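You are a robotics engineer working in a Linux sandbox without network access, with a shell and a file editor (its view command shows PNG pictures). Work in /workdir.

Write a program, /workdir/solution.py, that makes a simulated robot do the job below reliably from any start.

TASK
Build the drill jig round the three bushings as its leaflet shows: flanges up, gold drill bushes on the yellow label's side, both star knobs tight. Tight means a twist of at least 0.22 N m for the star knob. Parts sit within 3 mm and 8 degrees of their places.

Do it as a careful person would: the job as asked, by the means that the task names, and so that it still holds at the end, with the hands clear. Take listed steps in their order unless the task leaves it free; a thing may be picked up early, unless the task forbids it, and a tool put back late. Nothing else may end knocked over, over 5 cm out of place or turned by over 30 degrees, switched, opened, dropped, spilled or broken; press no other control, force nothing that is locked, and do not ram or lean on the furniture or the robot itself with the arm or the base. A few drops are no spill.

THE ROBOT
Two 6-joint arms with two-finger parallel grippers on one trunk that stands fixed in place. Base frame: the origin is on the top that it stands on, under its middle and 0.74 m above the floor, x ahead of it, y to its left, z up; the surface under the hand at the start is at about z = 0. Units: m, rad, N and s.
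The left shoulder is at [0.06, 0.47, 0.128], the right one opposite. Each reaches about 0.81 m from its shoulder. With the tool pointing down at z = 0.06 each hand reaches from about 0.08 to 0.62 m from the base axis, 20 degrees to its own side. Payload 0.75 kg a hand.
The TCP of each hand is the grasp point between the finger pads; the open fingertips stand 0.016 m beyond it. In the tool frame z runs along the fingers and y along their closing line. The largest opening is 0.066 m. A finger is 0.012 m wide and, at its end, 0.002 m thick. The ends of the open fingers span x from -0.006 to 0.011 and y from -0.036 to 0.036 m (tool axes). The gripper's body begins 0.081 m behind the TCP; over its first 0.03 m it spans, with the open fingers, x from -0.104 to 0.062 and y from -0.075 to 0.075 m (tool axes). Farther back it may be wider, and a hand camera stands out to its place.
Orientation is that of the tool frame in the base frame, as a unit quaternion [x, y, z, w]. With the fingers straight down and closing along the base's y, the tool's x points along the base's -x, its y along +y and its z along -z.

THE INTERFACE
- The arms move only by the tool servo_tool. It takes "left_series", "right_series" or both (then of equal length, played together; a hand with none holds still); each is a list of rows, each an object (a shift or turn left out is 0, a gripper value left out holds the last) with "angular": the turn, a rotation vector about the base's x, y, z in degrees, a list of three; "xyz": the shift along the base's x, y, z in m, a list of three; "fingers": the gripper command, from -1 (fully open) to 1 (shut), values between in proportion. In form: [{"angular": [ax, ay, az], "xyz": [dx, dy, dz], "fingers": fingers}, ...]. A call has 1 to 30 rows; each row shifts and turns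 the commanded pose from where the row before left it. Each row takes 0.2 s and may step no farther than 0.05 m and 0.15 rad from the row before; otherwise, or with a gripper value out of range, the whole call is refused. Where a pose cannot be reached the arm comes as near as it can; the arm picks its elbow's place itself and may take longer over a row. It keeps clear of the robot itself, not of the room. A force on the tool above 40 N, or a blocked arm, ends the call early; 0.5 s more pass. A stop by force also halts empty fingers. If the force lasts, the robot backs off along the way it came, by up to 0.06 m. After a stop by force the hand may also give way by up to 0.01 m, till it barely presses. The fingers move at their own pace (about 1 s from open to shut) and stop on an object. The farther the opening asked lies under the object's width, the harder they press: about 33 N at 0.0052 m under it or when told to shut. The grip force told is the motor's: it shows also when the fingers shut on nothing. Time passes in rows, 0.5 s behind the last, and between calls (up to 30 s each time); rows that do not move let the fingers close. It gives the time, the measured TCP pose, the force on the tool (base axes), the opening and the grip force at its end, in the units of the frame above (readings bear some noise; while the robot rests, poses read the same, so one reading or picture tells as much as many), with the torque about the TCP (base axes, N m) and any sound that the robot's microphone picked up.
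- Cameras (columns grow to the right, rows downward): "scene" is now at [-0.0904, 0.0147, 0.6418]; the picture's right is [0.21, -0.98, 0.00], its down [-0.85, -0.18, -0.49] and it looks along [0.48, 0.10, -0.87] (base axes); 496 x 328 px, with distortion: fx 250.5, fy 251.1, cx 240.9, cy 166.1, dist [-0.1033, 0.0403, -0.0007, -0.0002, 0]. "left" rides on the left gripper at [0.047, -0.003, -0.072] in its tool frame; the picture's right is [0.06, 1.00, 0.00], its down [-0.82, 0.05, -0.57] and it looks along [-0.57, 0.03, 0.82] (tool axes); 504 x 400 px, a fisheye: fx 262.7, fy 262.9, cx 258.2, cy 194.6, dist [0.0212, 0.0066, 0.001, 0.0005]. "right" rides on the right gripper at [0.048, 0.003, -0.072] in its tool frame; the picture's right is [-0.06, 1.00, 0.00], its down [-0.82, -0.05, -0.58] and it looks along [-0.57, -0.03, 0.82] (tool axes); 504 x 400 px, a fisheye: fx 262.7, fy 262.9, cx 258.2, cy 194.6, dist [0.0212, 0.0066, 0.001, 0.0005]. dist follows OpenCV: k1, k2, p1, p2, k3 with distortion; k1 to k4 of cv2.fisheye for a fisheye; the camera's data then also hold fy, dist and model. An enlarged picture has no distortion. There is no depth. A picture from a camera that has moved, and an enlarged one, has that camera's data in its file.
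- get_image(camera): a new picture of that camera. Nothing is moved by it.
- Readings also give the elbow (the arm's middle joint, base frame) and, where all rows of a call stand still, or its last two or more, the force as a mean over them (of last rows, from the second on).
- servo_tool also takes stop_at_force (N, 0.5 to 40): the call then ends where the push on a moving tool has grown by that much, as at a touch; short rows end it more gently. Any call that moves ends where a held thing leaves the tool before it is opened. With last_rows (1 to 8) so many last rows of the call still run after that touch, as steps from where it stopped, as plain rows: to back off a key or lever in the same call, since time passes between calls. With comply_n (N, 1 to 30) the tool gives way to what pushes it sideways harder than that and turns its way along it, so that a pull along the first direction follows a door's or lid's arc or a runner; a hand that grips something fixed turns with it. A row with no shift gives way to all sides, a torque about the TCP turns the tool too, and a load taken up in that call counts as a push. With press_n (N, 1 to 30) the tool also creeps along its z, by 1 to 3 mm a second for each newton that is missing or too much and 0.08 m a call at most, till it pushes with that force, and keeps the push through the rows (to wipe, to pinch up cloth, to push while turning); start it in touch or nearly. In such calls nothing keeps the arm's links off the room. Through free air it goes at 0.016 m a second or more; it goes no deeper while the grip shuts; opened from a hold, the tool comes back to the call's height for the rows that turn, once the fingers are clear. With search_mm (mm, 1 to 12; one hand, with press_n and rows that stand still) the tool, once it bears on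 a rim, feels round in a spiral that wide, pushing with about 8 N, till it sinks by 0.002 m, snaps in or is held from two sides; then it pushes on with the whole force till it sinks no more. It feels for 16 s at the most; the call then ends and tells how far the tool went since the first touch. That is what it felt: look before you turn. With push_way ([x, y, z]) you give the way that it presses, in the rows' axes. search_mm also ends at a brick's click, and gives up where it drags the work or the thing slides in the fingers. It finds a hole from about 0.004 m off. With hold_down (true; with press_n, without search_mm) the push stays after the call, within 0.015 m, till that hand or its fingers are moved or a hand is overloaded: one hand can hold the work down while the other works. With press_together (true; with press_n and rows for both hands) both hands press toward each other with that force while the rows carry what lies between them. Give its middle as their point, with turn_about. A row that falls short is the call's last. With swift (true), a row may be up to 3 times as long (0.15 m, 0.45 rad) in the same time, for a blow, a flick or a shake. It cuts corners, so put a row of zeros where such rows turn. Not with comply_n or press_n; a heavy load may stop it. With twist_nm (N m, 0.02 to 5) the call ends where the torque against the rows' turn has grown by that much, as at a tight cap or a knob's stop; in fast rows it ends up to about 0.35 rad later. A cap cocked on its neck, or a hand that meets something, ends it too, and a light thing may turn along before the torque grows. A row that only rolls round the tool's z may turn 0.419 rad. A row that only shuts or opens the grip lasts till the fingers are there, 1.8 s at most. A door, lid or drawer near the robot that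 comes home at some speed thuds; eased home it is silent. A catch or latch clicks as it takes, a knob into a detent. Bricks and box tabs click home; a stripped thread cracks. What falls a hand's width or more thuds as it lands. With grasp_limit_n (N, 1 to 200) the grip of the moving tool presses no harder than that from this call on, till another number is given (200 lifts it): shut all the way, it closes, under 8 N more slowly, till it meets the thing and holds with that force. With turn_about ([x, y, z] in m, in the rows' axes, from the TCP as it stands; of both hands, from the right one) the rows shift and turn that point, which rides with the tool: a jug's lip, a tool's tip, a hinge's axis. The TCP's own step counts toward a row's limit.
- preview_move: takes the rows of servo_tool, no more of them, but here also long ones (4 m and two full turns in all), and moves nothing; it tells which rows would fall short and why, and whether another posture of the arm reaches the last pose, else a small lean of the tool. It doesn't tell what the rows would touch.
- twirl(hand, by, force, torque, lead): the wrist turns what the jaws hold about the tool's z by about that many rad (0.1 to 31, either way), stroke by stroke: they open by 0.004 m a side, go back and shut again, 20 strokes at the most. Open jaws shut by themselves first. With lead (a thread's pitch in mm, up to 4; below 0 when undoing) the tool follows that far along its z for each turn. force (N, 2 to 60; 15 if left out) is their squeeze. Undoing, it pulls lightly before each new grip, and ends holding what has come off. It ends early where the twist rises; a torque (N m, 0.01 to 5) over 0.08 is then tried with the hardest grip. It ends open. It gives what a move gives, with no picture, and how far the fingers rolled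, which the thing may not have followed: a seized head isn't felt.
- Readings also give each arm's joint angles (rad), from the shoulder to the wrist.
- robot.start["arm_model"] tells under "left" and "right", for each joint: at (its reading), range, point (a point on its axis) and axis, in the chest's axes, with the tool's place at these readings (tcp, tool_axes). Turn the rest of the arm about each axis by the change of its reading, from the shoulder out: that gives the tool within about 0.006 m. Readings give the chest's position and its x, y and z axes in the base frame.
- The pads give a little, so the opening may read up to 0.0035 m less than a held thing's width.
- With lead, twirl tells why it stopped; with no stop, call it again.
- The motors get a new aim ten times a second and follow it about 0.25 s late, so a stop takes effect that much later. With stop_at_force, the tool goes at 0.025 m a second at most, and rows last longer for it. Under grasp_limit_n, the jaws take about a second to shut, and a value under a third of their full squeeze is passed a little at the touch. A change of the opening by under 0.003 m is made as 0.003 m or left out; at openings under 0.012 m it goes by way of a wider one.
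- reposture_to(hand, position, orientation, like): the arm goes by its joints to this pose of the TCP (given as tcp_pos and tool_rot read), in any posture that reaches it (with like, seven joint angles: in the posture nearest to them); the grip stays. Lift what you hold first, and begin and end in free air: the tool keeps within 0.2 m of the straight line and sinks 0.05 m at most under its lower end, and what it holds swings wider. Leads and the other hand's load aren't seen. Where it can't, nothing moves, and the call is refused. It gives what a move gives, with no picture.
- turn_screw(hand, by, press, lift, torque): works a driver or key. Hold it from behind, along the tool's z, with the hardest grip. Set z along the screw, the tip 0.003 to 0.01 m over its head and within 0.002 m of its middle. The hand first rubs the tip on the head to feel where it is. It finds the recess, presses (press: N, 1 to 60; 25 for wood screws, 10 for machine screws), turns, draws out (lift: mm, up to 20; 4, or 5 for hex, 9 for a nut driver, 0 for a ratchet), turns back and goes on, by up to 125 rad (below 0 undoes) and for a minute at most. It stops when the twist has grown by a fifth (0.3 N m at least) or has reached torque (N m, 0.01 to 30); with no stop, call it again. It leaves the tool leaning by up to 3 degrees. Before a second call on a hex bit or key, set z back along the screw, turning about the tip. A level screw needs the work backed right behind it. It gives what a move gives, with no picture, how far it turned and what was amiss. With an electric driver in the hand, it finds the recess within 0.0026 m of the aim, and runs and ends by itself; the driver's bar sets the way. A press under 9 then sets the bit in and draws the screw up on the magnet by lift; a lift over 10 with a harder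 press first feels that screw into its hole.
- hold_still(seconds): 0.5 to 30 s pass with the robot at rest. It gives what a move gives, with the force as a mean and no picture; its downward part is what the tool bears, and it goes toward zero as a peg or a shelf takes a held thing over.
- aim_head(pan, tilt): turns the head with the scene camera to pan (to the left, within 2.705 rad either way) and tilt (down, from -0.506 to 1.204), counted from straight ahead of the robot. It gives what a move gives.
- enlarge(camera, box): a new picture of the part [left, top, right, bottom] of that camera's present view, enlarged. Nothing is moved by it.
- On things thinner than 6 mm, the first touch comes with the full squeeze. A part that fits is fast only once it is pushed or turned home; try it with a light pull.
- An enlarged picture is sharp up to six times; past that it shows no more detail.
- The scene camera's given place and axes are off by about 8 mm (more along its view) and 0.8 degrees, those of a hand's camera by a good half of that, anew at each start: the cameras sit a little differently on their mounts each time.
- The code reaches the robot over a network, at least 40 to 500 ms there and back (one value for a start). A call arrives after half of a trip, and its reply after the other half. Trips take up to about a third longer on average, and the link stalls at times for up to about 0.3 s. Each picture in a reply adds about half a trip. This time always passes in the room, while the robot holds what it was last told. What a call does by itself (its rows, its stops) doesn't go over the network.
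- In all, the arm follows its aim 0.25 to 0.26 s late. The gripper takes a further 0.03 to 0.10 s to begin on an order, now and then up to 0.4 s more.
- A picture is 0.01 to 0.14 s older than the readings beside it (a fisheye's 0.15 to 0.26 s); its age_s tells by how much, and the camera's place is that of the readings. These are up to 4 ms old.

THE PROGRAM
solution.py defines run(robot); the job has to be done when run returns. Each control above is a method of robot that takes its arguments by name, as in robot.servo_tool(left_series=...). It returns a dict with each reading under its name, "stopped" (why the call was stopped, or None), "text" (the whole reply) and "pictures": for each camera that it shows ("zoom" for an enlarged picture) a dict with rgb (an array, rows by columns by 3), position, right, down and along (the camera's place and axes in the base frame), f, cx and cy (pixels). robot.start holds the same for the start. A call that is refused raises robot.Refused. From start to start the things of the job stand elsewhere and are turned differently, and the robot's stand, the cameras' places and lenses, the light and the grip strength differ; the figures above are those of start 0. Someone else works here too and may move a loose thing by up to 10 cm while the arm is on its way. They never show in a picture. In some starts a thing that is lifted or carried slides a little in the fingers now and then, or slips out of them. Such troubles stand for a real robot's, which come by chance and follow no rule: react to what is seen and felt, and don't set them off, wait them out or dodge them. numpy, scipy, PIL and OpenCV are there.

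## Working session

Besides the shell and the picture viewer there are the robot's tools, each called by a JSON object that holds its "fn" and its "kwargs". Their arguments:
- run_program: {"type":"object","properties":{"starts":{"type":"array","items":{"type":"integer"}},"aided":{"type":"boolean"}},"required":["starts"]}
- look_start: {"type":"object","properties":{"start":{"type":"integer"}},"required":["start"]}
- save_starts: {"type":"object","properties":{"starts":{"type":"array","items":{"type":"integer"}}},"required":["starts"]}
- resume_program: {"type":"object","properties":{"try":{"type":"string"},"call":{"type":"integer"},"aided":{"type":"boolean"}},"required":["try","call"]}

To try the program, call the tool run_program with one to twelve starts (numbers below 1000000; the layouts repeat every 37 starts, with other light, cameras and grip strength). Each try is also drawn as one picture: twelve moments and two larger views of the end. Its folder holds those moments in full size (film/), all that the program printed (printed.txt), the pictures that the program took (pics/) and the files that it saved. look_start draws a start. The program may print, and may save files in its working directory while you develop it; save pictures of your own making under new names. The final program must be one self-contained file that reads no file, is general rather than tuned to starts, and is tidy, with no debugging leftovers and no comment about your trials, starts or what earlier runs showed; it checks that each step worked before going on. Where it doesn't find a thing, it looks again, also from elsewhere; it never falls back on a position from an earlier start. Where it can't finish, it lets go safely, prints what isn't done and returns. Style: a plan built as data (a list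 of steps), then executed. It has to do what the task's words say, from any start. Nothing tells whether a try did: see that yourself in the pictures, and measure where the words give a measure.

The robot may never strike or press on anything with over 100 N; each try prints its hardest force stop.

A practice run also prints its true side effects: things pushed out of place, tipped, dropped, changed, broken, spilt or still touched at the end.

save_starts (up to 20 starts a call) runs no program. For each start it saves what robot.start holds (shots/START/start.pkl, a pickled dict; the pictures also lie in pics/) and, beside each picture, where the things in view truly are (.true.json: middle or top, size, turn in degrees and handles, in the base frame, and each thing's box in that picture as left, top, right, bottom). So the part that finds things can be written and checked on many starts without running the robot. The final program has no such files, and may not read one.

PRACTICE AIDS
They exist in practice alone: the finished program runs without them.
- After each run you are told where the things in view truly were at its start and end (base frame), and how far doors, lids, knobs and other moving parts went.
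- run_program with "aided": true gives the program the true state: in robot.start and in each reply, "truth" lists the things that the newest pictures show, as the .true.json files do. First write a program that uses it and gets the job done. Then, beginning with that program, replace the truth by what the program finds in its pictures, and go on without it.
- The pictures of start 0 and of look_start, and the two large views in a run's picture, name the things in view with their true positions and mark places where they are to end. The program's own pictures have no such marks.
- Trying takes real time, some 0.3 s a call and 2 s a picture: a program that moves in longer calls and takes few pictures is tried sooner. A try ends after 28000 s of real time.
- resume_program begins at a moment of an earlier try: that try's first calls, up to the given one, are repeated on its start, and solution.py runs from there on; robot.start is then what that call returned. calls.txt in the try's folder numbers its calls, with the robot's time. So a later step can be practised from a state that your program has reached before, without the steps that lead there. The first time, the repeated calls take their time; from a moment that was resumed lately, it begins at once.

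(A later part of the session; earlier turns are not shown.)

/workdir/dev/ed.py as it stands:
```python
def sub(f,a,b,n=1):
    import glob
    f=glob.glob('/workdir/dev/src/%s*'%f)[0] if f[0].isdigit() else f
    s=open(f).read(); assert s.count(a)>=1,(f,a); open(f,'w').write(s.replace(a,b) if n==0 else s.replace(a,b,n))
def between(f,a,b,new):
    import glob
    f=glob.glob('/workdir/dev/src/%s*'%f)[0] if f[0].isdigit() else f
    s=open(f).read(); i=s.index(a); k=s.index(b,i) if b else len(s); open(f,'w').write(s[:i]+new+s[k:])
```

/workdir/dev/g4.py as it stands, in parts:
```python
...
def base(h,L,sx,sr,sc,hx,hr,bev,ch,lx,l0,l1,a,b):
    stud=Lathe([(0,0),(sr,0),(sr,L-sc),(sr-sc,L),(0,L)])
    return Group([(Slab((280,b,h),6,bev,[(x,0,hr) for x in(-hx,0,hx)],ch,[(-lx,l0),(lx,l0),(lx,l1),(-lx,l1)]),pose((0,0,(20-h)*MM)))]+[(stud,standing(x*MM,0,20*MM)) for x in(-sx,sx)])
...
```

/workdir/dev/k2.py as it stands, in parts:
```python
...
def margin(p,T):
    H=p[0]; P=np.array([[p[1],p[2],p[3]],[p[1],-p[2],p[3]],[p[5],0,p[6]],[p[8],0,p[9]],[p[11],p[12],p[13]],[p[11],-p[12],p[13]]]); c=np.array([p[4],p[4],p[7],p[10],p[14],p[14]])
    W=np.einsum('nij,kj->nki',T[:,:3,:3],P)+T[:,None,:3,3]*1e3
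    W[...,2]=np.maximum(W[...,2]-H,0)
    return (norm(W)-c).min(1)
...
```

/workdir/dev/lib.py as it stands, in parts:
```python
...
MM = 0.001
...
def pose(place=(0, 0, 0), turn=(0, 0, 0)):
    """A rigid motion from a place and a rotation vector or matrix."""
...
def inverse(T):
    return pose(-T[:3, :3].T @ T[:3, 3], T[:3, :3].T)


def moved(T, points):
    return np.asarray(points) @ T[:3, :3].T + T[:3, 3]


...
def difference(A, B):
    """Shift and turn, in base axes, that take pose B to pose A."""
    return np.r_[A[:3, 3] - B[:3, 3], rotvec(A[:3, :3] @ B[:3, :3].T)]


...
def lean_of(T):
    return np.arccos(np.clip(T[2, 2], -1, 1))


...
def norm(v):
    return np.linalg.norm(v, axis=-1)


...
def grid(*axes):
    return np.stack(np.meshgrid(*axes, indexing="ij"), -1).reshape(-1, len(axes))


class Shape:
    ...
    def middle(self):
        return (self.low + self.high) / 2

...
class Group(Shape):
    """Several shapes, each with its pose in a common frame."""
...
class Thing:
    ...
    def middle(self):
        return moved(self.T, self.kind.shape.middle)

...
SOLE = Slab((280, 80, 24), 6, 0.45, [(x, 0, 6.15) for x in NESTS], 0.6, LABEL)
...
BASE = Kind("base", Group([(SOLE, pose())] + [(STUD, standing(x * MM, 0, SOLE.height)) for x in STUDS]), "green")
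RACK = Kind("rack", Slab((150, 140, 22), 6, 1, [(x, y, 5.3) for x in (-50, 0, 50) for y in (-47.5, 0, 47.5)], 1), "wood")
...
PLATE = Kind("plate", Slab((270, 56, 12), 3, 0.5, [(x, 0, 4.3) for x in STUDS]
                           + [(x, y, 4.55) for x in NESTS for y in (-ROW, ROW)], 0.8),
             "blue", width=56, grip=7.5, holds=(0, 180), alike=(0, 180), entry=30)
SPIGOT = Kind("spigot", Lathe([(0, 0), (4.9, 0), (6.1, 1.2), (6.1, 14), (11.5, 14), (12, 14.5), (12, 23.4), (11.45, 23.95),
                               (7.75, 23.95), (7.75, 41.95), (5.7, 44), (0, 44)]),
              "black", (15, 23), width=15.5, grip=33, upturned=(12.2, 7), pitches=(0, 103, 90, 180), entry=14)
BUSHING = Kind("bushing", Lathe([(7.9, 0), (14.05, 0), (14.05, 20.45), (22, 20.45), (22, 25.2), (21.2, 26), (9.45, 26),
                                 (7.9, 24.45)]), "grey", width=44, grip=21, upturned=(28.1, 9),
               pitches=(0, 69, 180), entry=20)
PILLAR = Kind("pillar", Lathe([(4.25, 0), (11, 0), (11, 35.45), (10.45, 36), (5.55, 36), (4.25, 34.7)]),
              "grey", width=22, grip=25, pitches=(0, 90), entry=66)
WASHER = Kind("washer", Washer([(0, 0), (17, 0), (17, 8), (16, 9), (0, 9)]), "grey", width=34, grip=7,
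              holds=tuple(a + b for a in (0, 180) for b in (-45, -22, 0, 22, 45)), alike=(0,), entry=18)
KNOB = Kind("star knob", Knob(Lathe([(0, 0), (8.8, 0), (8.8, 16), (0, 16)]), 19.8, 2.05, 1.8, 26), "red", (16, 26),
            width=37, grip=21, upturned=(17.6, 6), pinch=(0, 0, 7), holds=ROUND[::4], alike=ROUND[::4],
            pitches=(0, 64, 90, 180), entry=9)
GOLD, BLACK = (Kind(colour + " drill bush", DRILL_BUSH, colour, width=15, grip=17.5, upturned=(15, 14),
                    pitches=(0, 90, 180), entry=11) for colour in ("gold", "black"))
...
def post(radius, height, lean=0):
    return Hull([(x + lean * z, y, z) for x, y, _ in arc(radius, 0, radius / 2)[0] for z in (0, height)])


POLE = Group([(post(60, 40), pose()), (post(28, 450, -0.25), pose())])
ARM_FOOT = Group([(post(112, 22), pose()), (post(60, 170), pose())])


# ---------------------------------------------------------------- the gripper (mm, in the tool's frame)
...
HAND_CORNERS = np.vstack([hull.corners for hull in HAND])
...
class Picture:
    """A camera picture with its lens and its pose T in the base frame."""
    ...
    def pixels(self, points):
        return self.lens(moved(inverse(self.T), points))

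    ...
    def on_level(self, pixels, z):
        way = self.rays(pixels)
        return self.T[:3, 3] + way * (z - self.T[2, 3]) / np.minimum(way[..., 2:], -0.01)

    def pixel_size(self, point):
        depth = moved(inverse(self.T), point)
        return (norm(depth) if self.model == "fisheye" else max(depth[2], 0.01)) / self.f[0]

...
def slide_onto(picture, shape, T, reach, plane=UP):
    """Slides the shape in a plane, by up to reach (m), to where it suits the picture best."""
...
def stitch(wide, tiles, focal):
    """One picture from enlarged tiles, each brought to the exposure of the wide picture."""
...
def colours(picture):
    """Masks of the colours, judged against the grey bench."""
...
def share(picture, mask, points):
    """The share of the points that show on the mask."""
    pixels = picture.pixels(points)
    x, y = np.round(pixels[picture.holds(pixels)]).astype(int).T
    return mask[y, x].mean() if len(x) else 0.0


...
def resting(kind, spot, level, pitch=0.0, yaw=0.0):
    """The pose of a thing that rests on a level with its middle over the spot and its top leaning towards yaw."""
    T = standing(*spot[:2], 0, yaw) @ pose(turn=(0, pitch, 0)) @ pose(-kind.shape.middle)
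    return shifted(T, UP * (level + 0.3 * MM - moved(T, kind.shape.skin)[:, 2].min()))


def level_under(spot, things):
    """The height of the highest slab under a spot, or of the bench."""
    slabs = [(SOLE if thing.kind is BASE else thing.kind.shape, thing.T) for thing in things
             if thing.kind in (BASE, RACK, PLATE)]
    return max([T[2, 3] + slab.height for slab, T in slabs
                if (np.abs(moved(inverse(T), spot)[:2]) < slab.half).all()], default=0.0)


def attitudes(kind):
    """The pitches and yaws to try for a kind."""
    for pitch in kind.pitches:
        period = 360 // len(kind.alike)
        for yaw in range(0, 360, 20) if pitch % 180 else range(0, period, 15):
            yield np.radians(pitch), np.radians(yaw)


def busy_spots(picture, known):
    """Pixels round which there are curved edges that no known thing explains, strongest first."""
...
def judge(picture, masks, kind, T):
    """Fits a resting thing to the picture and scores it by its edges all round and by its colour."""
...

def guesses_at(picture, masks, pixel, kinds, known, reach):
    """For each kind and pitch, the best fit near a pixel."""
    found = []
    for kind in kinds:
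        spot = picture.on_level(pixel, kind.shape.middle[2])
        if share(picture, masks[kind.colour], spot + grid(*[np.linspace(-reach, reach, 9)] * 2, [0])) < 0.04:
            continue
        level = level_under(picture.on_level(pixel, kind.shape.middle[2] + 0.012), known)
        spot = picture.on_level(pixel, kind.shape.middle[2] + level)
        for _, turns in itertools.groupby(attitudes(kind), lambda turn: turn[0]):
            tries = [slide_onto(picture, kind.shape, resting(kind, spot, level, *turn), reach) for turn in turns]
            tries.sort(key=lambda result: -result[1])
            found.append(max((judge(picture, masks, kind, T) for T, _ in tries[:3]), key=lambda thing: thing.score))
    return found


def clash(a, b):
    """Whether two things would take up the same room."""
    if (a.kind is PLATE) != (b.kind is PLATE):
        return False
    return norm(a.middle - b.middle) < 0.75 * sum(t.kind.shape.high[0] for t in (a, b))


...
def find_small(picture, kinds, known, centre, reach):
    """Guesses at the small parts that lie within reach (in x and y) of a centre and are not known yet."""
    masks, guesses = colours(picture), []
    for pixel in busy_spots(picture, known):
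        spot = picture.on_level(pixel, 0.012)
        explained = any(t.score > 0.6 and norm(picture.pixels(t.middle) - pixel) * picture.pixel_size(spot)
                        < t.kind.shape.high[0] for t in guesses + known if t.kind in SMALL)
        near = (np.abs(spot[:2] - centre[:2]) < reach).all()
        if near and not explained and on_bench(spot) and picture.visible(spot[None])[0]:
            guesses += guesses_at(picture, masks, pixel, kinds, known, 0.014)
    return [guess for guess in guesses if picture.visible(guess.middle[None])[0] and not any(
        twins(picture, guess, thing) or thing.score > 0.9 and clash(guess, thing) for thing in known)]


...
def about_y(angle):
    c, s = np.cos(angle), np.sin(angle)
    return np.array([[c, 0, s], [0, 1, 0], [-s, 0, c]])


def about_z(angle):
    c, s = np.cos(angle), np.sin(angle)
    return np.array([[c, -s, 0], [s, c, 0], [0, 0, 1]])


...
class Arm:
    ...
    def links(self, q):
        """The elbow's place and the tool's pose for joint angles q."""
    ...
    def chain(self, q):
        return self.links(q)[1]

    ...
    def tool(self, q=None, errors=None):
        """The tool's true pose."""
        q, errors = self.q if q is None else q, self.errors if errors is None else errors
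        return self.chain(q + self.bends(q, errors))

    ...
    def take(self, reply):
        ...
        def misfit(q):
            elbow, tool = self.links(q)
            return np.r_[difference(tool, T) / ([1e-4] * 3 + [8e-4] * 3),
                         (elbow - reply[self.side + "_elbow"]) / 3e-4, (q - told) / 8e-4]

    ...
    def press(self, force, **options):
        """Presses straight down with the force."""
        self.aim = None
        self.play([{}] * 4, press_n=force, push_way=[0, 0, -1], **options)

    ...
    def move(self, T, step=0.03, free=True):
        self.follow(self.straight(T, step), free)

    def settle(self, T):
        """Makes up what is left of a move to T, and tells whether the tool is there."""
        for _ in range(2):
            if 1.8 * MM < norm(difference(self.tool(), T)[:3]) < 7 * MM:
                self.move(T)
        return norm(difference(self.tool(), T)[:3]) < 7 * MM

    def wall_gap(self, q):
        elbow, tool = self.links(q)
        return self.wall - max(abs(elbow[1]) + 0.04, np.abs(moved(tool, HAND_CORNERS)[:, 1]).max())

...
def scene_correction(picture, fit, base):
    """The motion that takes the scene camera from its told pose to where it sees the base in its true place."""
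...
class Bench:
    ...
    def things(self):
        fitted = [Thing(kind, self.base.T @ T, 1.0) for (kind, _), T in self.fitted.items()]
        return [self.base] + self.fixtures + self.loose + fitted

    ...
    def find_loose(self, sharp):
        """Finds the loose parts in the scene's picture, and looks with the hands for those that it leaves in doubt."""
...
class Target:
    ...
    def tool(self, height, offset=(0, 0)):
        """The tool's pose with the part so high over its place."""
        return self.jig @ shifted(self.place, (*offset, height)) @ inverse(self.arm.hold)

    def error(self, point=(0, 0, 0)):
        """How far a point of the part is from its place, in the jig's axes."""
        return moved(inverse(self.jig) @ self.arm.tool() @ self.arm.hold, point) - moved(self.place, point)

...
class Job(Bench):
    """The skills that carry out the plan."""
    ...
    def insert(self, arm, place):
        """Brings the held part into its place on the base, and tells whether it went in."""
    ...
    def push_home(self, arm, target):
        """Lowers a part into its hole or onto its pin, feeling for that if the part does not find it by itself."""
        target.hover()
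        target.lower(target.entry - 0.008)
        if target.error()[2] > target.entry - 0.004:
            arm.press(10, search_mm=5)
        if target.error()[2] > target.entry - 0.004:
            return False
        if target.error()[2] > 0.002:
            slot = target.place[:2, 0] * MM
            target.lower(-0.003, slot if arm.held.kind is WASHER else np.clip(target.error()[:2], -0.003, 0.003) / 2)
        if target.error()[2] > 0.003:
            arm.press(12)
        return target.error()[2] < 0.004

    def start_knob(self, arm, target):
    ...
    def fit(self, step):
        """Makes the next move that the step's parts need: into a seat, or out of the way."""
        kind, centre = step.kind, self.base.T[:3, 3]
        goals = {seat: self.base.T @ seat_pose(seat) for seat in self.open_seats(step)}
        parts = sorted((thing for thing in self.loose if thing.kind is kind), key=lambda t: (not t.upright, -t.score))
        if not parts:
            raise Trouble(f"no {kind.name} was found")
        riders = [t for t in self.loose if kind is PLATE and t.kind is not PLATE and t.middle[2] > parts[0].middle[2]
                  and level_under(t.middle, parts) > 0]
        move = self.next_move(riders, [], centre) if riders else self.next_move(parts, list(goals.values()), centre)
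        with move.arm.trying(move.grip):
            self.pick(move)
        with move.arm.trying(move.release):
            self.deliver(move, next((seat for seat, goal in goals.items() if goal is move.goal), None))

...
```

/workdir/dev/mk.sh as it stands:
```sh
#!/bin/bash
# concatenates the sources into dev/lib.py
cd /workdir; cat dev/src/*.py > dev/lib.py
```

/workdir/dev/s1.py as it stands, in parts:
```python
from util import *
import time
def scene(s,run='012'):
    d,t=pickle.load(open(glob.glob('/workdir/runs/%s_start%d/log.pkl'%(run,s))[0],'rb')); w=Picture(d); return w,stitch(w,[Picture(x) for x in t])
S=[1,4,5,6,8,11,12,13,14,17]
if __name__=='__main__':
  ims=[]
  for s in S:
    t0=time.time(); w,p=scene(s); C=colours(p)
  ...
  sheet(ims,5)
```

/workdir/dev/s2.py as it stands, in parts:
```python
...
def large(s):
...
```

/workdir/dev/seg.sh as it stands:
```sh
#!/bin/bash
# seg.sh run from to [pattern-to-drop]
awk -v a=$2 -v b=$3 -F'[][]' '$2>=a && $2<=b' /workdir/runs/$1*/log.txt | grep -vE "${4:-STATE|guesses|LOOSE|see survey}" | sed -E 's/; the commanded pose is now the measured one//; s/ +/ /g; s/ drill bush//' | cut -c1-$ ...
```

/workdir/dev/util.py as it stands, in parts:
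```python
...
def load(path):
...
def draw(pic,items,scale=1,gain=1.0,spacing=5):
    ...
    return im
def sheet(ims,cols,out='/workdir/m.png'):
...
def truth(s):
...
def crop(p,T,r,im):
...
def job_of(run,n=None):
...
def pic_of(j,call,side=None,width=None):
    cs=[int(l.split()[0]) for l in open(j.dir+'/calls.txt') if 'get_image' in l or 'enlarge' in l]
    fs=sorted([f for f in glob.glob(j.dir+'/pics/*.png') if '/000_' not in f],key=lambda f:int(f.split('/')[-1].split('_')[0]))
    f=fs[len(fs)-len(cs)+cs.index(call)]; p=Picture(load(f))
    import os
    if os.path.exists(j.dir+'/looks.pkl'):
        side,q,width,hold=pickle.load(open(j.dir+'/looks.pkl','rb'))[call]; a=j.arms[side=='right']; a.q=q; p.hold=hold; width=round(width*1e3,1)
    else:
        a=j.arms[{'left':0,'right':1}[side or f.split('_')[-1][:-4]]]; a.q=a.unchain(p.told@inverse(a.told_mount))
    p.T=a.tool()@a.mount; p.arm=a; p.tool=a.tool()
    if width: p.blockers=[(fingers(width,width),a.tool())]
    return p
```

```bash
cd /workdir/dev; n=$(grep "met something" /workdir/runs/040_start2/log.txt | head -1 | sed -E 's/\[([0-9]+)\].*/\1/'); N=30 ./seg.sh 040_start2 $((n-14)) $n; echo; grep -E "READY" /workdir/runs/040_start13/log.txt | cut -c1-120; grep -B3 -A2 "STOP: stopped.*blocked" /workdir/runs/040_start13/log.txt | grep -v TROUBLE | cut -c1-200 | head -30
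```

```text
[495] move z 114.2 err [-0.65 -0.77 -1.67] [-0.23 0.32 -0.05] F [-2. -3. -1.]
[496] move z 114.2 err [-0.34 0.73 1.2 ] [-0.02 -0.03 0.19] F [-1. -2. -4.]
[497] spread 0.0 -> 36.0 27.9
[498] twist 4.19 roll 2.57 Tz 0.03 w 36.0 at [-113.47 0.3 115.77] tilt [0.19 0.06] yaw -176.5 F [2. 4. 0.]
[499] spread 49.0 -> 49.0 0.0
[500] move z 113.4 err [-0.29 -0.21 -5.31] [-0.52 0.16 0.1 ] F [2. 5. 2.]
[501] move z 113.4 err [ 0.09 -0.69 -0.45] [-0.1 0.22 -0.08] F [-0. -1. -4.]
[502] spread 0.0 -> 36.0 27.7
[503] twist 4.19 roll 2.56 Tz 0.02 w 36.0 at [-115.32 0.03 113.3 ] tilt [-0.31 -0.16] yaw -176.0 F [ 6. 8. -3.]
[504] spread 49.0 -> 49.0 0.1
[505] move z 112.5 err [-0.13 0.66 -1.65] [ 0.1 -0.07 -0. ] F [2. 4. 3.]
[506] spread 0.0 -> 36.0 28.4
[507] twist 4.19 roll 2.55 Tz 0.07 w 36.0 at [-113.75 0.24 108.98] tilt [ 0.49 -0.13] yaw -174.9 F [-2. -6. 1.]
[508] spread 49.0 -> 49.0 0.1
[509] move z 111.7 err [-0.55 1.33 7.67] [ 0.54 -0. -0.2 ] F [6. 9. 2.]
[509] TROUBLE the fingers met something at the star knob

[51] READY base [336.18  79.34] -89.56177762163877 [np.float64(0.7800000000000002), np.float64(0.6200000000000001)] [arr
[1306]   guesses [ 0.28 -0.45  0.01] black [ 156. -527.    8.] 90 0.34
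[1307]    see examine sup 0.16 n 28 d [  5.45 -10.59   0.07] [0.08 0.04 9.89]
[1307]    examined black drill bush [ 162. -538.   10.] 90 0.34 -> 0.00
[1308]       servo_tool STOP: stopped in row 11 (right hand): the arm was blocked (upper arm on something outside); the commanded pose is now the measured one ['the right upper arm leant on something,
[1308]       q [ 0.27 -1.21  2.41  0.11  1.61  2.92] wanted [ 0.25 -1.21  2.41  0.13  1.62  2.87] err [  2.7   -1.56   1.22   1.55 -13.41 -33.97]
[1309]       servo_tool STOP: None ['the right upper arm leant on something, up to 20 N']
[1309]       spread 66.0 -> 65.5 0.1
[1310]       spread 66.0 -> 65.9 0.0
[1311]       reposture_to STOP: stopped (right hand): the arm was blocked (upper arm on something outside); the commanded pose is now the measured one ['the right upper arm leant on something, up to 4
[1311]       affirm BIG [ 0.  0. -0. -8. -1. 15.] bias [-2. -7.  2. -3. -3.  2.] 1.3 s
[1312]       servo_tool STOP: None ['the right upper arm leant on something, up to 19 N']
--
[1369]   guesses [ 0.28 -0.45  0.01] black [ 155. -528.    8.] 90 0.32
[1370]    see examine sup 0.18 n 32 d [ 5.64 -9.99 -5.9 ] [ 0.11  0.05 11.59]
[1370]    examined black drill bush [ 161. -538.    4.] 90 0.32 -> 0.00
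[1371]       servo_tool STOP: stopped in row 11 (right hand): the arm was blocked (upper arm on something outside); the commanded pose is now the measured one ['the right upper arm leant on something,
[1371]       q [ 0.28 -1.19  2.41  0.06  1.6   2.94] wanted [ 0.25 -1.21  2.41  0.13  1.62  2.87] err [  7.87  -8.88  -0.18 -39.28  -6.74 -60.53]
[1372]       servo_tool STOP: stopped in row 1 (right hand): the arm was blocked (upper arm on something outside); the commanded pose is now the measured one ['the right upper arm leant on something, 
[1373]       servo_tool STOP: None ['the right upper arm leant on something, up to 11 N']
--
[1477]       reposture_to STOP: None ['the right upper arm leant on something, up to 10 N']
[1477]       affirm  [ 0. -0.  1.  0. -0. -0.] bias [ -0.  -2.  10.  -1. -10.  -3.] 0.7 s
[1478]   guesses [ 0.08 -0.45  0.01] 
[1479]       servo_tool STOP: stopped in row 6 (right hand): the arm was blocked (upper arm on something outside); the commanded pose is now the measured one ['the right upper arm leant on something, 
[1479]       q [ 0.34 -1.1   2.36  0.36  1.78  1.94] wanted [ 0.99  0.08  1.4   0.03  2.03 -0.08] err [ -132.91  -184.37   -40.57   -12.58   -29.12 -2581.74]
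```

```bash
cd /workdir/dev; grep -h -A1 -E "blocked" /workdir/runs/0[2-4]*/log.txt | grep " q \[" | cut -c1-110; grep -l "leant" /workdir/runs/*/log.txt; cat > q2.py <<'EOF'
from util import *
j=job_of('040_start13'); a=j.arms[1]; print(a.upper,a.fore,a.shoulder,a.limits)
for q in ([0.27,-1.21,2.41,0.11,1.61,2.92],[0.28,-1.19,2.41,0.06,1.6,2.94],[0.34,-1.1,2.36,0.36,1.78,1.94]):
    e,t=a.links(np.array(q)); print(e,t[:3,3],a.wall_gap(np.array(q)))
EOF
python3 q2.py; ls /workdir/runs/040_start13/film
```

```text
[313]       q [ 0.39 -1.11  2.19 -0.14  1.76 -2.7 ] wanted [ 0.33 -1.11  2.19 -0.11  1.75 -2.83] err [  0.99  
[1308]       q [ 0.27 -1.21  2.41  0.11  1.61  2.92] wanted [ 0.25 -1.21  2.41  0.13  1.62  2.87] err [  2.7  
[1371]       q [ 0.28 -1.19  2.41  0.06  1.6   2.94] wanted [ 0.25 -1.21  2.41  0.13  1.62  2.87] err [  7.87 
[1479]       q [ 0.34 -1.1   2.36  0.36  1.78  1.94] wanted [ 0.99  0.08  1.4   0.03  2.03 -0.08] err [ -132.9
/workdir/runs/035_start3/log.txt
/workdir/runs/040_start13/log.txt
[ 0.0595 -0.      0.3   ] 0.3000387974912578 [ 0.06  -0.47   0.128] [[-3.0543  3.0543]
 [-1.8151  1.2217]
 [ 0.0349  3.1067]
 [-3.0543  3.0543]
 [-1.8326  2.1991]
 [-3.0543  3.0543]]
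[-0.1903 -0.5393  0.2896] [ 0.1356 -0.4264  0.2106] 0.040708649521485785
[-0.1864 -0.5409  0.2948] [ 0.1416 -0.4341  0.2087] 0.03911667956858045
[-0.1666 -0.5502  0.3171] [ 0.0952 -0.3846  0.2221] 0.02981156014725639
00_0s.png
01_83s.png
02_178s.png
03_364s.png
04_669s.png
05_915s.png
06_1251s.png
07_1479s.png
08_1899s.png
09_2323s.png
10_2448s.png
11_2681s.png
```

View /workdir/runs/040_start13/film.png

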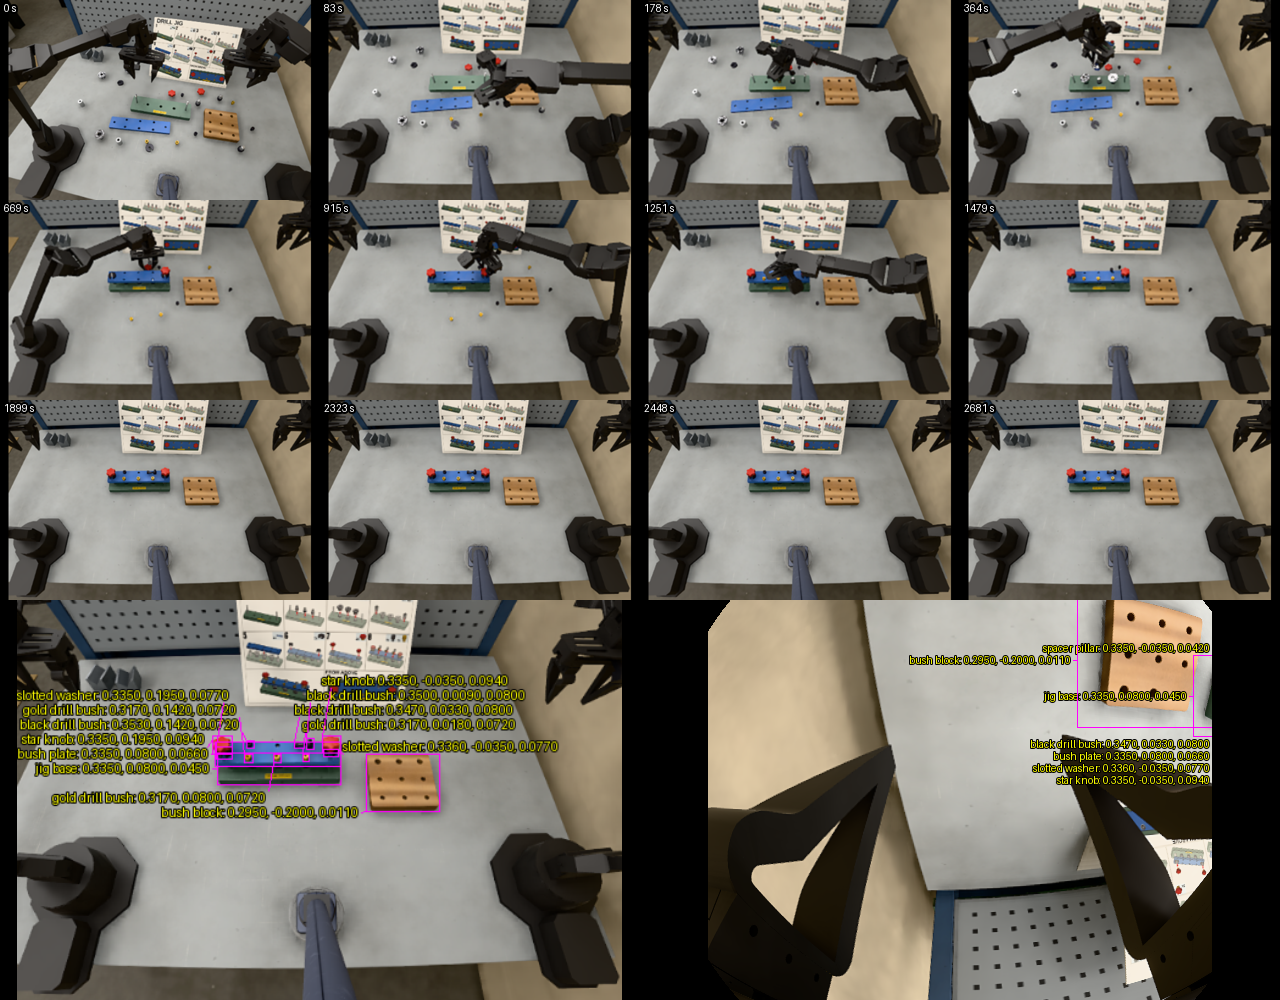

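```bash
cd /workdir/dev; grep -h "READY" /workdir/runs/035_start3/log.txt | cut -c1-80; python3 - <<'EOF'
import sys; sys.path.insert(0,'/workdir/dev')
from util import *
for s in (3,13): print([t['centre'] for t in truth(s) if t['name']=='bush block'])
EOF
cat > e.py <<'EOF'
from ed import *
sub('25', '''ARM_FOOT = Group([(post(112, 22), pose()), (post(60, 170), pose())])
''', '''ARM_FOOT = Group([(post(112, 22), pose()), (post(60, 170), pose())])
ELBOW_CORNERS = grid((-32, 85), (-70, 70), (270, 325)) * MM   # in the upper arm's frame
''')
sub('40', '''        elbow, tool = self.links(q)
        return self.wall - max(abs(elbow[1]) + 0.04, np.abs(moved(tool, HAND_CORNERS)[:, 1]).max())
''', '''        upper = pose(self.shoulder, about_z(self.sign * q[0]) @ about_y(q[1]))
        corners = np.vstack([moved(upper, ELBOW_CORNERS), moved(self.chain(q), HAND_CORNERS)])
        return self.wall - (np.sign(self.shoulder[1]) * corners[:, 1]).max()
''')
sub('40', '''            if 1.8 * MM < norm(difference(self.tool(), T)[:3]) < 7 * MM:
                self.move(T)
        return norm(difference(self.tool(), T)[:3]) < 7 * MM''', '''            if 1.8 * MM < norm(difference(self.tool(), T)[:3]) < 10 * MM:
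                self.move(T)
        return norm(difference(self.tool(), T)[:3]) < 6 * MM''')
between('35', 'def level_under(spot, things):', 'def attitudes', '''def slabs_of(things):
    return [(SOLE if thing.kind is BASE else thing.kind.shape, thing.T) for thing in things
            if thing.kind in (BASE, RACK, PLATE)]


def level_under(spot, things, margin=0.0):
    """The height of the highest slab under a spot, or of the bench; the slabs count as wider by the margin."""
    return max([T[2, 3] + slab.height for slab, T in slabs_of(things)
                if (np.abs(moved(inverse(T), spot)[:2]) < slab.half + margin).all()], default=0.0)


''')
between('35', 'def guesses_at(', 'def clash', '''def guesses_at(picture, masks, pixel, kind, known, reach):
    """For each pitch of a kind, the best fit near a pixel, on the bench or on a slab."""
    spots = {level: picture.on_level(pixel, level + kind.shape.middle[2])
             for level in [0.0] + [T[2, 3] + slab.height for slab, T in slabs_of(known)]}
    if share(picture, masks[kind.colour], spots[0] + grid(*[np.linspace(-reach, reach, 9)] * 2, [0])) < 0.04:
        return []

    def bears(level, spot, margin):
        return level_under(spot, known, -margin) <= level <= level_under(spot, known, margin)

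    spots, found = {level: spot for level, spot in spots.items() if bears(level, spot, reach)}, []
    for _, turns in itertools.groupby(attitudes(kind), lambda turn: turn[0]):
        tries = [(*slide_onto(picture, kind.shape, resting(kind, spot, level, *turn), reach), level)
                 for turn, (level, spot) in itertools.product(turns, spots.items())]
        tries = sorted((t for t in tries if bears(t[2], moved(t[0], kind.shape.middle), 2 * MM)), key=lambda t: -t[1])
        found += sorted((judge(picture, masks, kind, t[0]) for t in tries[:3]), key=lambda thing: -thing.score)[:1]
    return found


''')
sub('35', '''            guesses += guesses_at(picture, masks, pixel, kinds, known, 0.014)''', '''            guesses += [guess for kind in kinds for guess in guesses_at(picture, masks, pixel, kind, known, 0.014)]''')
sub('60', '''        if target.error()[2] > 0.003:
            arm.press(12)
        return target.error()[2] < 0.004
''', '''        if target.error()[2] > 0.003:
            arm.press(12)
        return target.error()[2] < 0.007 and norm(target.error()[:2]) < 0.007
''')
sub('60', '''        parts = sorted((thing for thing in self.loose if thing.kind is kind), key=lambda t: (not t.upright, -t.score))
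''', '''        parts = sorted((thing for thing in self.loose if thing.kind is kind),
                       key=lambda t: (not level_under(t.middle, [self.base]), not t.upright, -t.score))
''')
EOF
python3 e.py; bash mk.sh; cat s2.py | head -40
```

```text
[43] READY base [280.83  83.7 ] -89.15791371461852 [array([-20.5 ,   0.19,  -5.9
[]
[]
from s1 import *
def large(s):
    w,p=scene(s); C=colours(p)
    b=find_large(p,BASE,C['green'],(0,0,.015),(0,)); T=label_side(p,C['gold'],b.T)
    c=true_pose(s,'jig base')@inverse(T); c=standing(*c[:2,3],0,yaw_of(c)); c=shifted(c,true_pose(s,'jig base')[:3,3]-moved(c,T[:3,3])); p.T=c@p.T; w.T=c@w.T
    b=find_large(p,BASE,C['green'],(0,0,.015),(0,)); T=label_side(p,C['gold'],b.T)
    pl=find_large(p,PLATE,C['blue'],(0,0,.01),(0,)); r=find_large(p,RACK,C['wood'],(0,0,.015),(0,np.pi/2))
    l=find_large(w,LEAFLET,colours(w)['blue'],(.027,-.103,.044),(np.pi/2,-np.pi/2))
    return p,C,[Thing(BASE,T),Thing(PLATE,pl.T),Thing(RACK,r.T),Thing(LEAFLET,l.T)]
if __name__=='__main__':
  for s in map(int,sys.argv[1:]):
    p,C,K=large(s); u=busy_spots(p,K); x=p.on_level(u,.01)
    ok=(x[:,0]>-.08)&(x[:,0]<.62)&(abs(x[:,1])<.62)&~LEAFLET.shape.hides(moved(inverse(K[3].T),x),moved(inverse(K[3].T),p.T[:3,3]))
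    for c,r in (((.06,.47),.11),((.06,-.47),.11),((0,0),.07)): ok&=norm(x[:,:2]-c)>r
    u=u[ok]; print(len(u)); im=p.rgb.copy(); t0=time.time()
    for k,v in enumerate(u):
        g=sorted(guesses_at(p,C,v,SMALL,K,0.014),key=lambda t:-t.score)
        cv2.putText(im,str(k),tuple(v+[8,0]),0,.5,(255,0,255),1)
        if g and g[0].score>.2: print(k,' | '.join('%s%d %.2f'%(t.kind.name[:5],round(np.degrees(lean_of(t.T))/10)*10,t.score) for t in g[:3]))
    print(time.time()-t0); sheet([im],1)
```

```bash
cd /workdir/dev; cat s1.py s3.py; head -30 s4.py
```

```text
from util import *
import time
def scene(s,run='012'):
    d,t=pickle.load(open(glob.glob('/workdir/runs/%s_start%d/log.pkl'%(run,s))[0],'rb')); w=Picture(d); return w,stitch(w,[Picture(x) for x in t])
S=[1,4,5,6,8,11,12,13,14,17]
if __name__=='__main__':
  ims=[]
  for s in S:
    t0=time.time(); w,p=scene(s); C=colours(p)
    b=find_large(p,BASE,C['green'],(0,0,.015),(0,)); T=label_side(p,C['gold'],b.T)
    pl=find_large(p,PLATE,C['blue'],(0,0,.01),(0,)); r=find_large(p,RACK,C['wood'],(0,0,.015),(0,np.pi/2))
    l=find_large(w,LEAFLET,colours(w)['blue'],(.027,-.103,.044),(np.pi/2,-np.pi/2))
    print(s,'%.1fs'%(time.time()-t0),np.round([b.support,pl.support,r.support,l.support],2),(difference(T,true_pose(s,'jig base'))*1e3).round(),(pl.T[:3,3]-true_pose(s,'bush plate')[:3,3]).round(3),l.T[:3,3].round(3),round(yaw_of(l.T),2))
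    ims.append(draw(w,[(BASE.shape,T),(PLATE.shape,pl.T),(RACK.shape,r.T),(LEAFLET.shape,l.T)])[:220,60:440])
  sheet(ims,5)
from s2 import *
NAME={'locating spigot':SPIGOT,'undrilled bushing':BUSHING,'gold drill bush':GOLD,'black drill bush':BLACK,'spacer pillar':PILLAR,'slotted washer':WASHER,'star knob':KNOB}
ims=[]
for s in list(map(int,sys.argv[1:])) or S:
    p,C,K=large(s); t0=time.time()
    p.blockers=[(LEAFLET.shape,K[3].T),(POLE,pose())]+[(ARM_FOOT,standing(.06,y)) for y in(-.47,.47)]
    F,G=find_small(p,{k:k.count for k in SMALL},K)
    rest=[g for g in G if not any(clash(g,t) for t in F)]; rest.sort(key=lambda t:-t.score)
    print(s,'%.0fs'%(time.time()-t0),len(F),'low',[(t.kind.name[:5],"%.2f"%t.score) for t in sorted(F,key=lambda t:t.score)[:3]],'false',[(t.kind.name[:5],"%.2f"%t.score,t.middle[:2].round(2).tolist()) for t in rest[:2]],'odd',[(t.kind.name[:5],round(np.degrees(lean_of(t.T)))) for t in F if lean_of(t.T)>.2])
    e=[]
    for t in truth(s):
        k=NAME.get(t['name']) or (PILLAR if 'pillar' in t['name'] else WASHER if 'washer' in t['name'] else None)
        if k:
            m=min([f for f in F if f.kind is k],key=lambda f:norm(f.middle-t['centre']),default=None); d=norm(m.middle-t['centre']) if m else 1; e.append(d)
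            if d>.012 or abs(np.degrees(lean_of(m.T))-t['tilt'])>20: print('   BAD',t['name'],t['centre'],t['tilt'],"%.3f"%d)
    print('   err',np.round([np.mean(e),np.max(e)],4),len(e))
    ims.append(draw(p,[(t.kind.shape,t.T) for t in F],spacing=4))
sheet(ims[:2],1)
from s2 import *
ims=[]; ims2=[]
for s,k,c in [(1,BUSHING,(.284,.268,.013)),(1,WASHER,(.382,.463,.005)),(1,BLACK,(.233,-.346,.007)),(6,BLACK,(.107,.147,.007)),(6,GOLD,(.181,-.027,.007)),(8,BLACK,(.101,.081,.007)),(11,WASHER,(.155,.35,.005)),(11,GOLD,(.194,-.112,.019)),(12,GOLD,(.3935,-.17,.007)),(14,WASHER,(.086,.003,.005))]:
    p,C,K=large(s); u=p.pixels(np.array(c)); g=max(guesses_at(p,C,u,[k],K,.014),key=lambda t:t.score,default=None); print(s,k.name,g and (round(g.score,2),round(np.degrees(lean_of(g.T)))))
    x,y=u.astype(int); im=draw(p,[(k.shape,g.T)] if g else [],scale=3,spacing=3); ims.append(im[3*y-96:3*y+96,3*x-96:3*x+96]); im=draw(p,[],scale=3); ims2.append(im[3*y-96:3*y+96,3*x-96:3*x+96])
sheet(ims2+ims,10)
```

```bash
cd /workdir/dev; cat > s5.py <<'EOF'
from s2 import *
NAME={'locating spigot':SPIGOT,'undrilled bushing':BUSHING,'gold drill bush':GOLD,'black drill bush':BLACK,'spacer pillar':PILLAR,'slotted washer':WASHER,'star knob':KNOB,'bush plate':PLATE}
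class R: pass
for s in list(map(int,sys.argv[1:])) or S:
    r=R(); r.start=pickle.load(open('/workdir/shots/%d/start.pkl'%s,'rb')); j=Job(r)
    p,C,K=large(s); t0=time.time(); j.base=Thing(BASE,level(K[0].T)); j.fixtures=[Thing(k.kind,level(k.T)) for k in K[2:]]
    j.look_at=lambda *a:None; j.find_loose(p); F=j.loose; e=[]
    for t in truth(s):
        k=NAME.get(t['name'])
        if k:
            m=min([f for f in F if f.kind is k],key=lambda f:norm(f.middle-t['centre']),default=None); d=norm(m.middle-t['centre']) if m else 1; e.append(d)
            if d>.012 or abs(np.degrees(lean_of(m.T))-t['tilt'])>20: print('   BAD',t['name'],t['centre'],t['tilt'],"%.3f"%d)
    print(s,'%.0fs'%(time.time()-t0),len(F),'low',[(t.kind.name[:5],"%.2f"%t.score) for t in sorted(F,key=lambda t:t.score)[:3]],'err',np.round([np.mean(e),np.max(e)],4),len(e),flush=True)
EOF
cat > s6.py <<'EOF'
from util import *
def scene_of(j,call):
    ps=[pic_raw(j,c) for c in range(call-8,call+1)]
    w=ps[0]; w.T=j.scene_correction@w.told
    for t in ps[1:]: t.T=w.T
    return w,stitch(w,ps[1:],800.)
def pic_raw(j,call):
    cs=[int(l.split()[0]) for l in open(j.dir+'/calls.txt') if 'get_image' in l or 'enlarge' in l]
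    fs=sorted([f for f in glob.glob(j.dir+'/pics/*.png') if '/000_' not in f],key=lambda f:int(f.split('/')[-1].split('_')[0]))
    return Picture(load(fs[len(fs)-len(cs)+cs.index(call)]))
if __name__=='__main__':
  ims=[]
  for call in map(int,sys.argv[2:]):
    j=job_of(sys.argv[1],call); w,p=scene_of(j,call); j.look_at=lambda *a:None; j.refuted=[]; j.find_loose(p)
    print(call,[(t.kind.name[:5],(t.middle*1e3).round().tolist(),round(np.degrees(lean_of(t.T))),round(t.score,2)) for t in j.loose])
    ims.append(crop(p,j.base.T,(200,110),draw(p,[(t.kind.shape,t.T) for t in j.loose])))
  sheet([cv2.resize(i,None,fx=2,fy=2) for i in ims],2)
EOF
grep "guesses \[0. 0.\]" /workdir/runs/040_start13/log.txt | tr '\n' ' '; python3 s5.py 1 4 5 6 8 > a.txt & python3 s5.py 11 12 13 14 17 > b.txt; wait; cat a.txt b.txt
```

```text
[51]   guesses [0. 0.] 719 [276]   guesses [0. 0.] 363 [715]   guesses [0. 0.] 115 [795]   guesses [0. 0.] 123 [838]   guesses [0. 0.] 130 [1007]   guesses [0. 0.] 126 [1114]   guesses [0. 0.] 115 [1188]   guesses [0. 0.] 117 [1259]   guesses [0. 0.] 116 [1323]   guesses [0. 0.] 123 [1387]   guesses [0. 0.] 126 [1471]   guesses [0. 0.] 126 Traceback (most recent call last):
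  File "/workdir/dev/s5.py", line 6, in <module>
    p,C,K=large(s); t0=time.time(); j.base=Thing(BASE,level(K[0].T)); j.fixtures=[Thing(k.kind,level(k.T)) for k in K[2:]]
          ~~~~~^^^
  File "/workdir/dev/s2.py", line 3, in large
    w,p=scene(s); C=colours(p)
        ~~~~~^^^
  File "/workdir/dev/s1.py", line 4, in scene
    d,t=pickle.load(open(glob.glob('/workdir/runs/%s_start%d/log.pkl'%(run,s))[0],'rb')); w=Picture(d); return w,stitch(w,[Picture(x) for x in t])
                                                                                                                 ~~~~~~^^^^^^^^^^^^^^^^^^^^^^^^^^^
TypeError: stitch() missing 1 required positional argument: 'focal'
Traceback (most recent call last):
  File "/workdir/dev/s5.py", line 6, in <module>
    p,C,K=large(s); t0=time.time(); j.base=Thing(BASE,level(K[0].T)); j.fixtures=[Thing(k.kind,level(k.T)) for k in K[2:]]
          ~~~~~^^^
  File "/workdir/dev/s2.py", line 3, in large
    w,p=scene(s); C=colours(p)
        ~~~~~^^^
  File "/workdir/dev/s1.py", line 4, in scene
    d,t=pickle.load(open(glob.glob('/workdir/runs/%s_start%d/log.pkl'%(run,s))[0],'rb')); w=Picture(d); return w,stitch(w,[Picture(x) for x in t])
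                                                                                                                 ~~~~~~^^^^^^^^^^^^^^^^^^^^^^^^^^^
TypeError: stitch() missing 1 required positional argument: 'focal'
```

```bash
cd /workdir/dev; sed -i 's/stitch(w,\[Picture(x) for x in t\])/stitch(w,[Picture(x) for x in t],800.)/' s1.py; python3 s5.py 1 4 5 6 8 > a.txt 2>&1 & python3 s5.py 11 12 13 14 17 > b.txt 2>&1; wait; cat a.txt b.txt; python3 s6.py 040_start13 838 1007 1114 1471
```

```text
1 35s 19 low [('bushi', '0.53'), ('black', '0.54'), ('spigo', '0.58')] err [0.0012 0.0029] 15
   BAD locating spigot [0.453, -0.198, 0.022] 0 0.304
4 37s 19 low [('pilla', '0.60'), ('bushi', '0.62'), ('spigo', '0.62')] err [0.0236 0.3037] 15
5 37s 19 low [('bushi', '0.52'), ('spigo', '0.62'), ('bushi', '0.64')] err [0.0031 0.0064] 15
   BAD undrilled bushing [0.485, 0.143, 0.013] 0 0.001
   BAD gold drill bush [0.181, -0.027, 0.007] 90 0.164
6 35s 18 low [('bushi', '0.49'), ('spigo', '0.53'), ('black', '0.54')] err [0.0121 0.1639] 15
8 38s 19 low [('spigo', '0.56'), ('black', '0.58'), ('bushi', '0.60')] err [0.0011 0.0017] 15
11 38s 19 low [('gold ', '0.56'), ('bushi', '0.62'), ('spigo', '0.62')] err [0.0011 0.0016] 15
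12 35s 19 low [('gold ', '0.54'), ('bushi', '0.62'), ('bushi', '0.63')] err [0.0037 0.0087] 15
13 27s 19 low [('bushi', '0.58'), ('spigo', '0.61'), ('bushi', '0.64')] err [0.0017 0.0034] 15
14 28s 19 low [('spigo', '0.58'), ('bushi', '0.65'), ('bushi', '0.65')] err [0.0014 0.0031] 15
17 42s 19 low [('bushi', '0.55'), ('spigo', '0.64'), ('spigo', '0.64')] err [0.0009 0.0016] 15
838 [('black', [432.0, -16.0, 11.0], 0, np.float64(0.73)), ('black', [303.0, -346.0, 11.0], 0, np.float64(0.73)), ('black', [359.0, 23.0, 83.0], 0, np.float64(0.66))]
1007 [('black', [304.0, -345.0, 10.0], 0, np.float64(0.75))]
1114 [('black', [349.0, 8.0, 83.0], 180, np.float64(0.49)), ('black', [611.0, 509.0, 7.0], 90, np.float64(0.4))]
1471 [('black', [349.0, 8.0, 82.0], 180, np.float64(0.5))]
```

View /workdir/m.png

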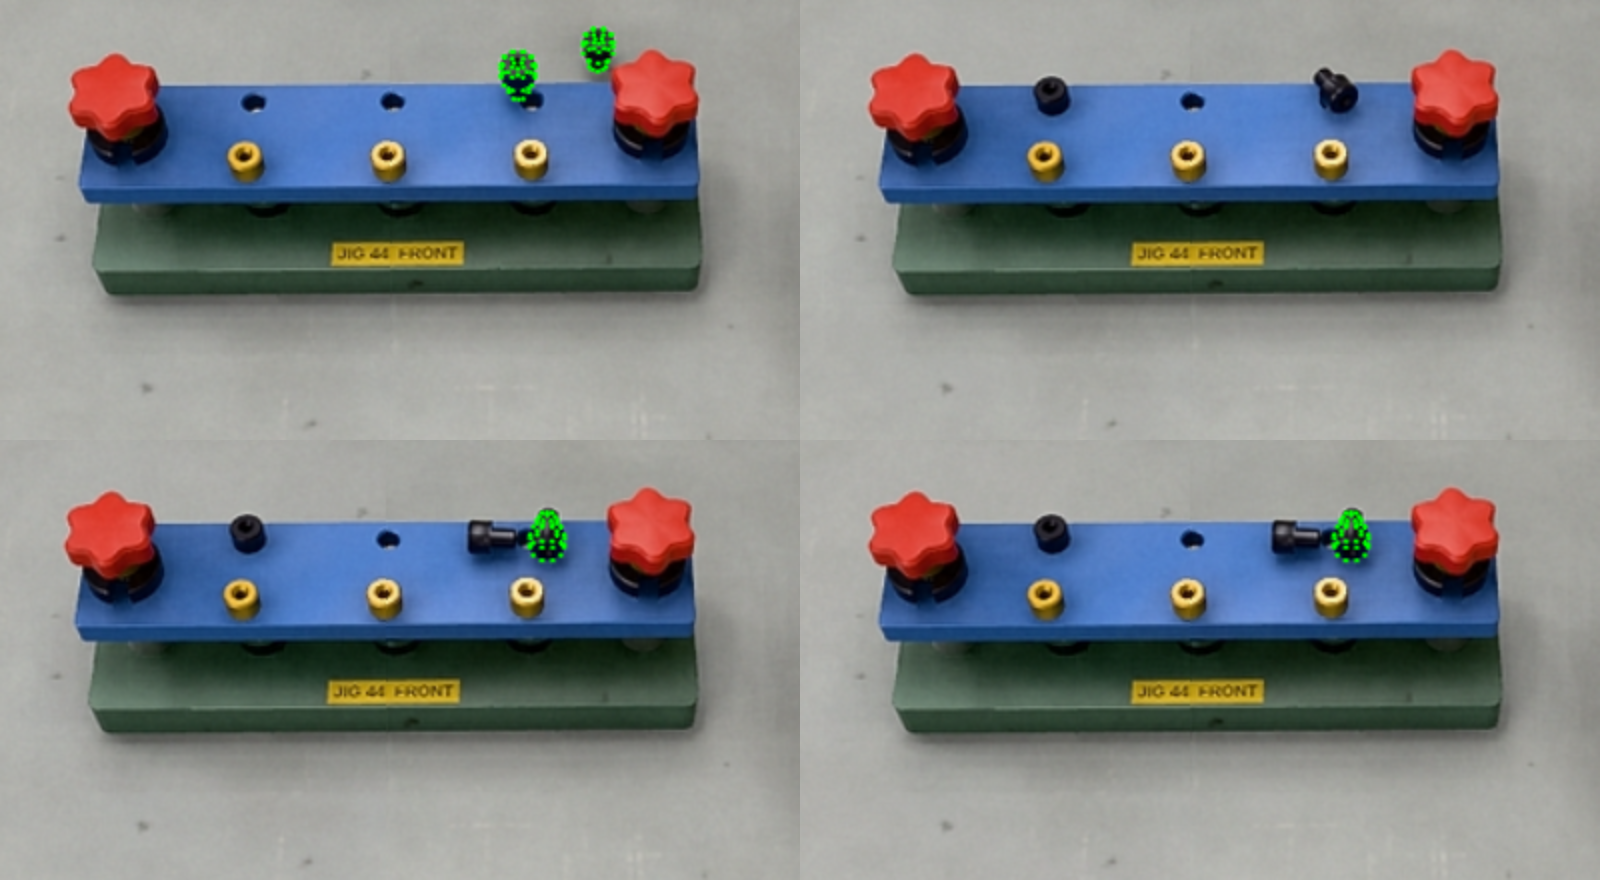

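```bash
cd /workdir/dev; cat > s7.py <<'EOF'
from s6 import *
ims=[]
for call,pts in ((1007,[(.356,.018,.08)]),(1471,[(.347,.033,.08),(.35,.009,.08)])):
    j=job_of('040_start13',call); w,p=scene_of(j,call); j.loose=[]; known=j.things(); u=busy_spots(p,known); M=colours(p)
    for pt in pts:
        px=p.pixels(np.array(pt)); d=norm(u-px); print(call,'nearest busy',d.min().round(1),d.argmin(),len(u),'px size',p.pixel_size(np.array(pt)))
        print('  ',[((t.middle*1e3).round().tolist(),round(np.degrees(lean_of(t.T))),round(float(t.score),2)) for t in guesses_at(p,M,px,BLACK,known,.014)])
    im=p.rgb.copy(); im[M['black']]=(255,0,255); ims.append(cv2.resize(crop(p,j.base.T,(200,110),im),None,fx=2,fy=2))
sheet(ims,2)
EOF
python3 s7.py
```

```text
1007 nearest busy 7.0 123 190 px size 0.0008882665348497808
   [([397.0, 11.0, 11.0], 0, 0.21), ([413.0, 17.0, 8.0], 90, 0.38), ([348.0, 13.0, 82.0], 180, 0.17)]
1471 nearest busy 9.0 49 201 px size 0.0008829707703153572
   [([399.0, 40.0, 11.0], 0, 0.28), ([350.0, 33.0, 79.0], 90, 0.23), ([399.0, 40.0, 11.0], 180, 0.16)]
1471 nearest busy 2.4 80 201 px size 0.0008848785379094896
   [([371.0, 8.0, 35.0], 0, 0.15), ([352.0, 8.0, 80.0], 90, 0.41), ([343.0, 8.0, 82.0], 180, 0.21)]
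```

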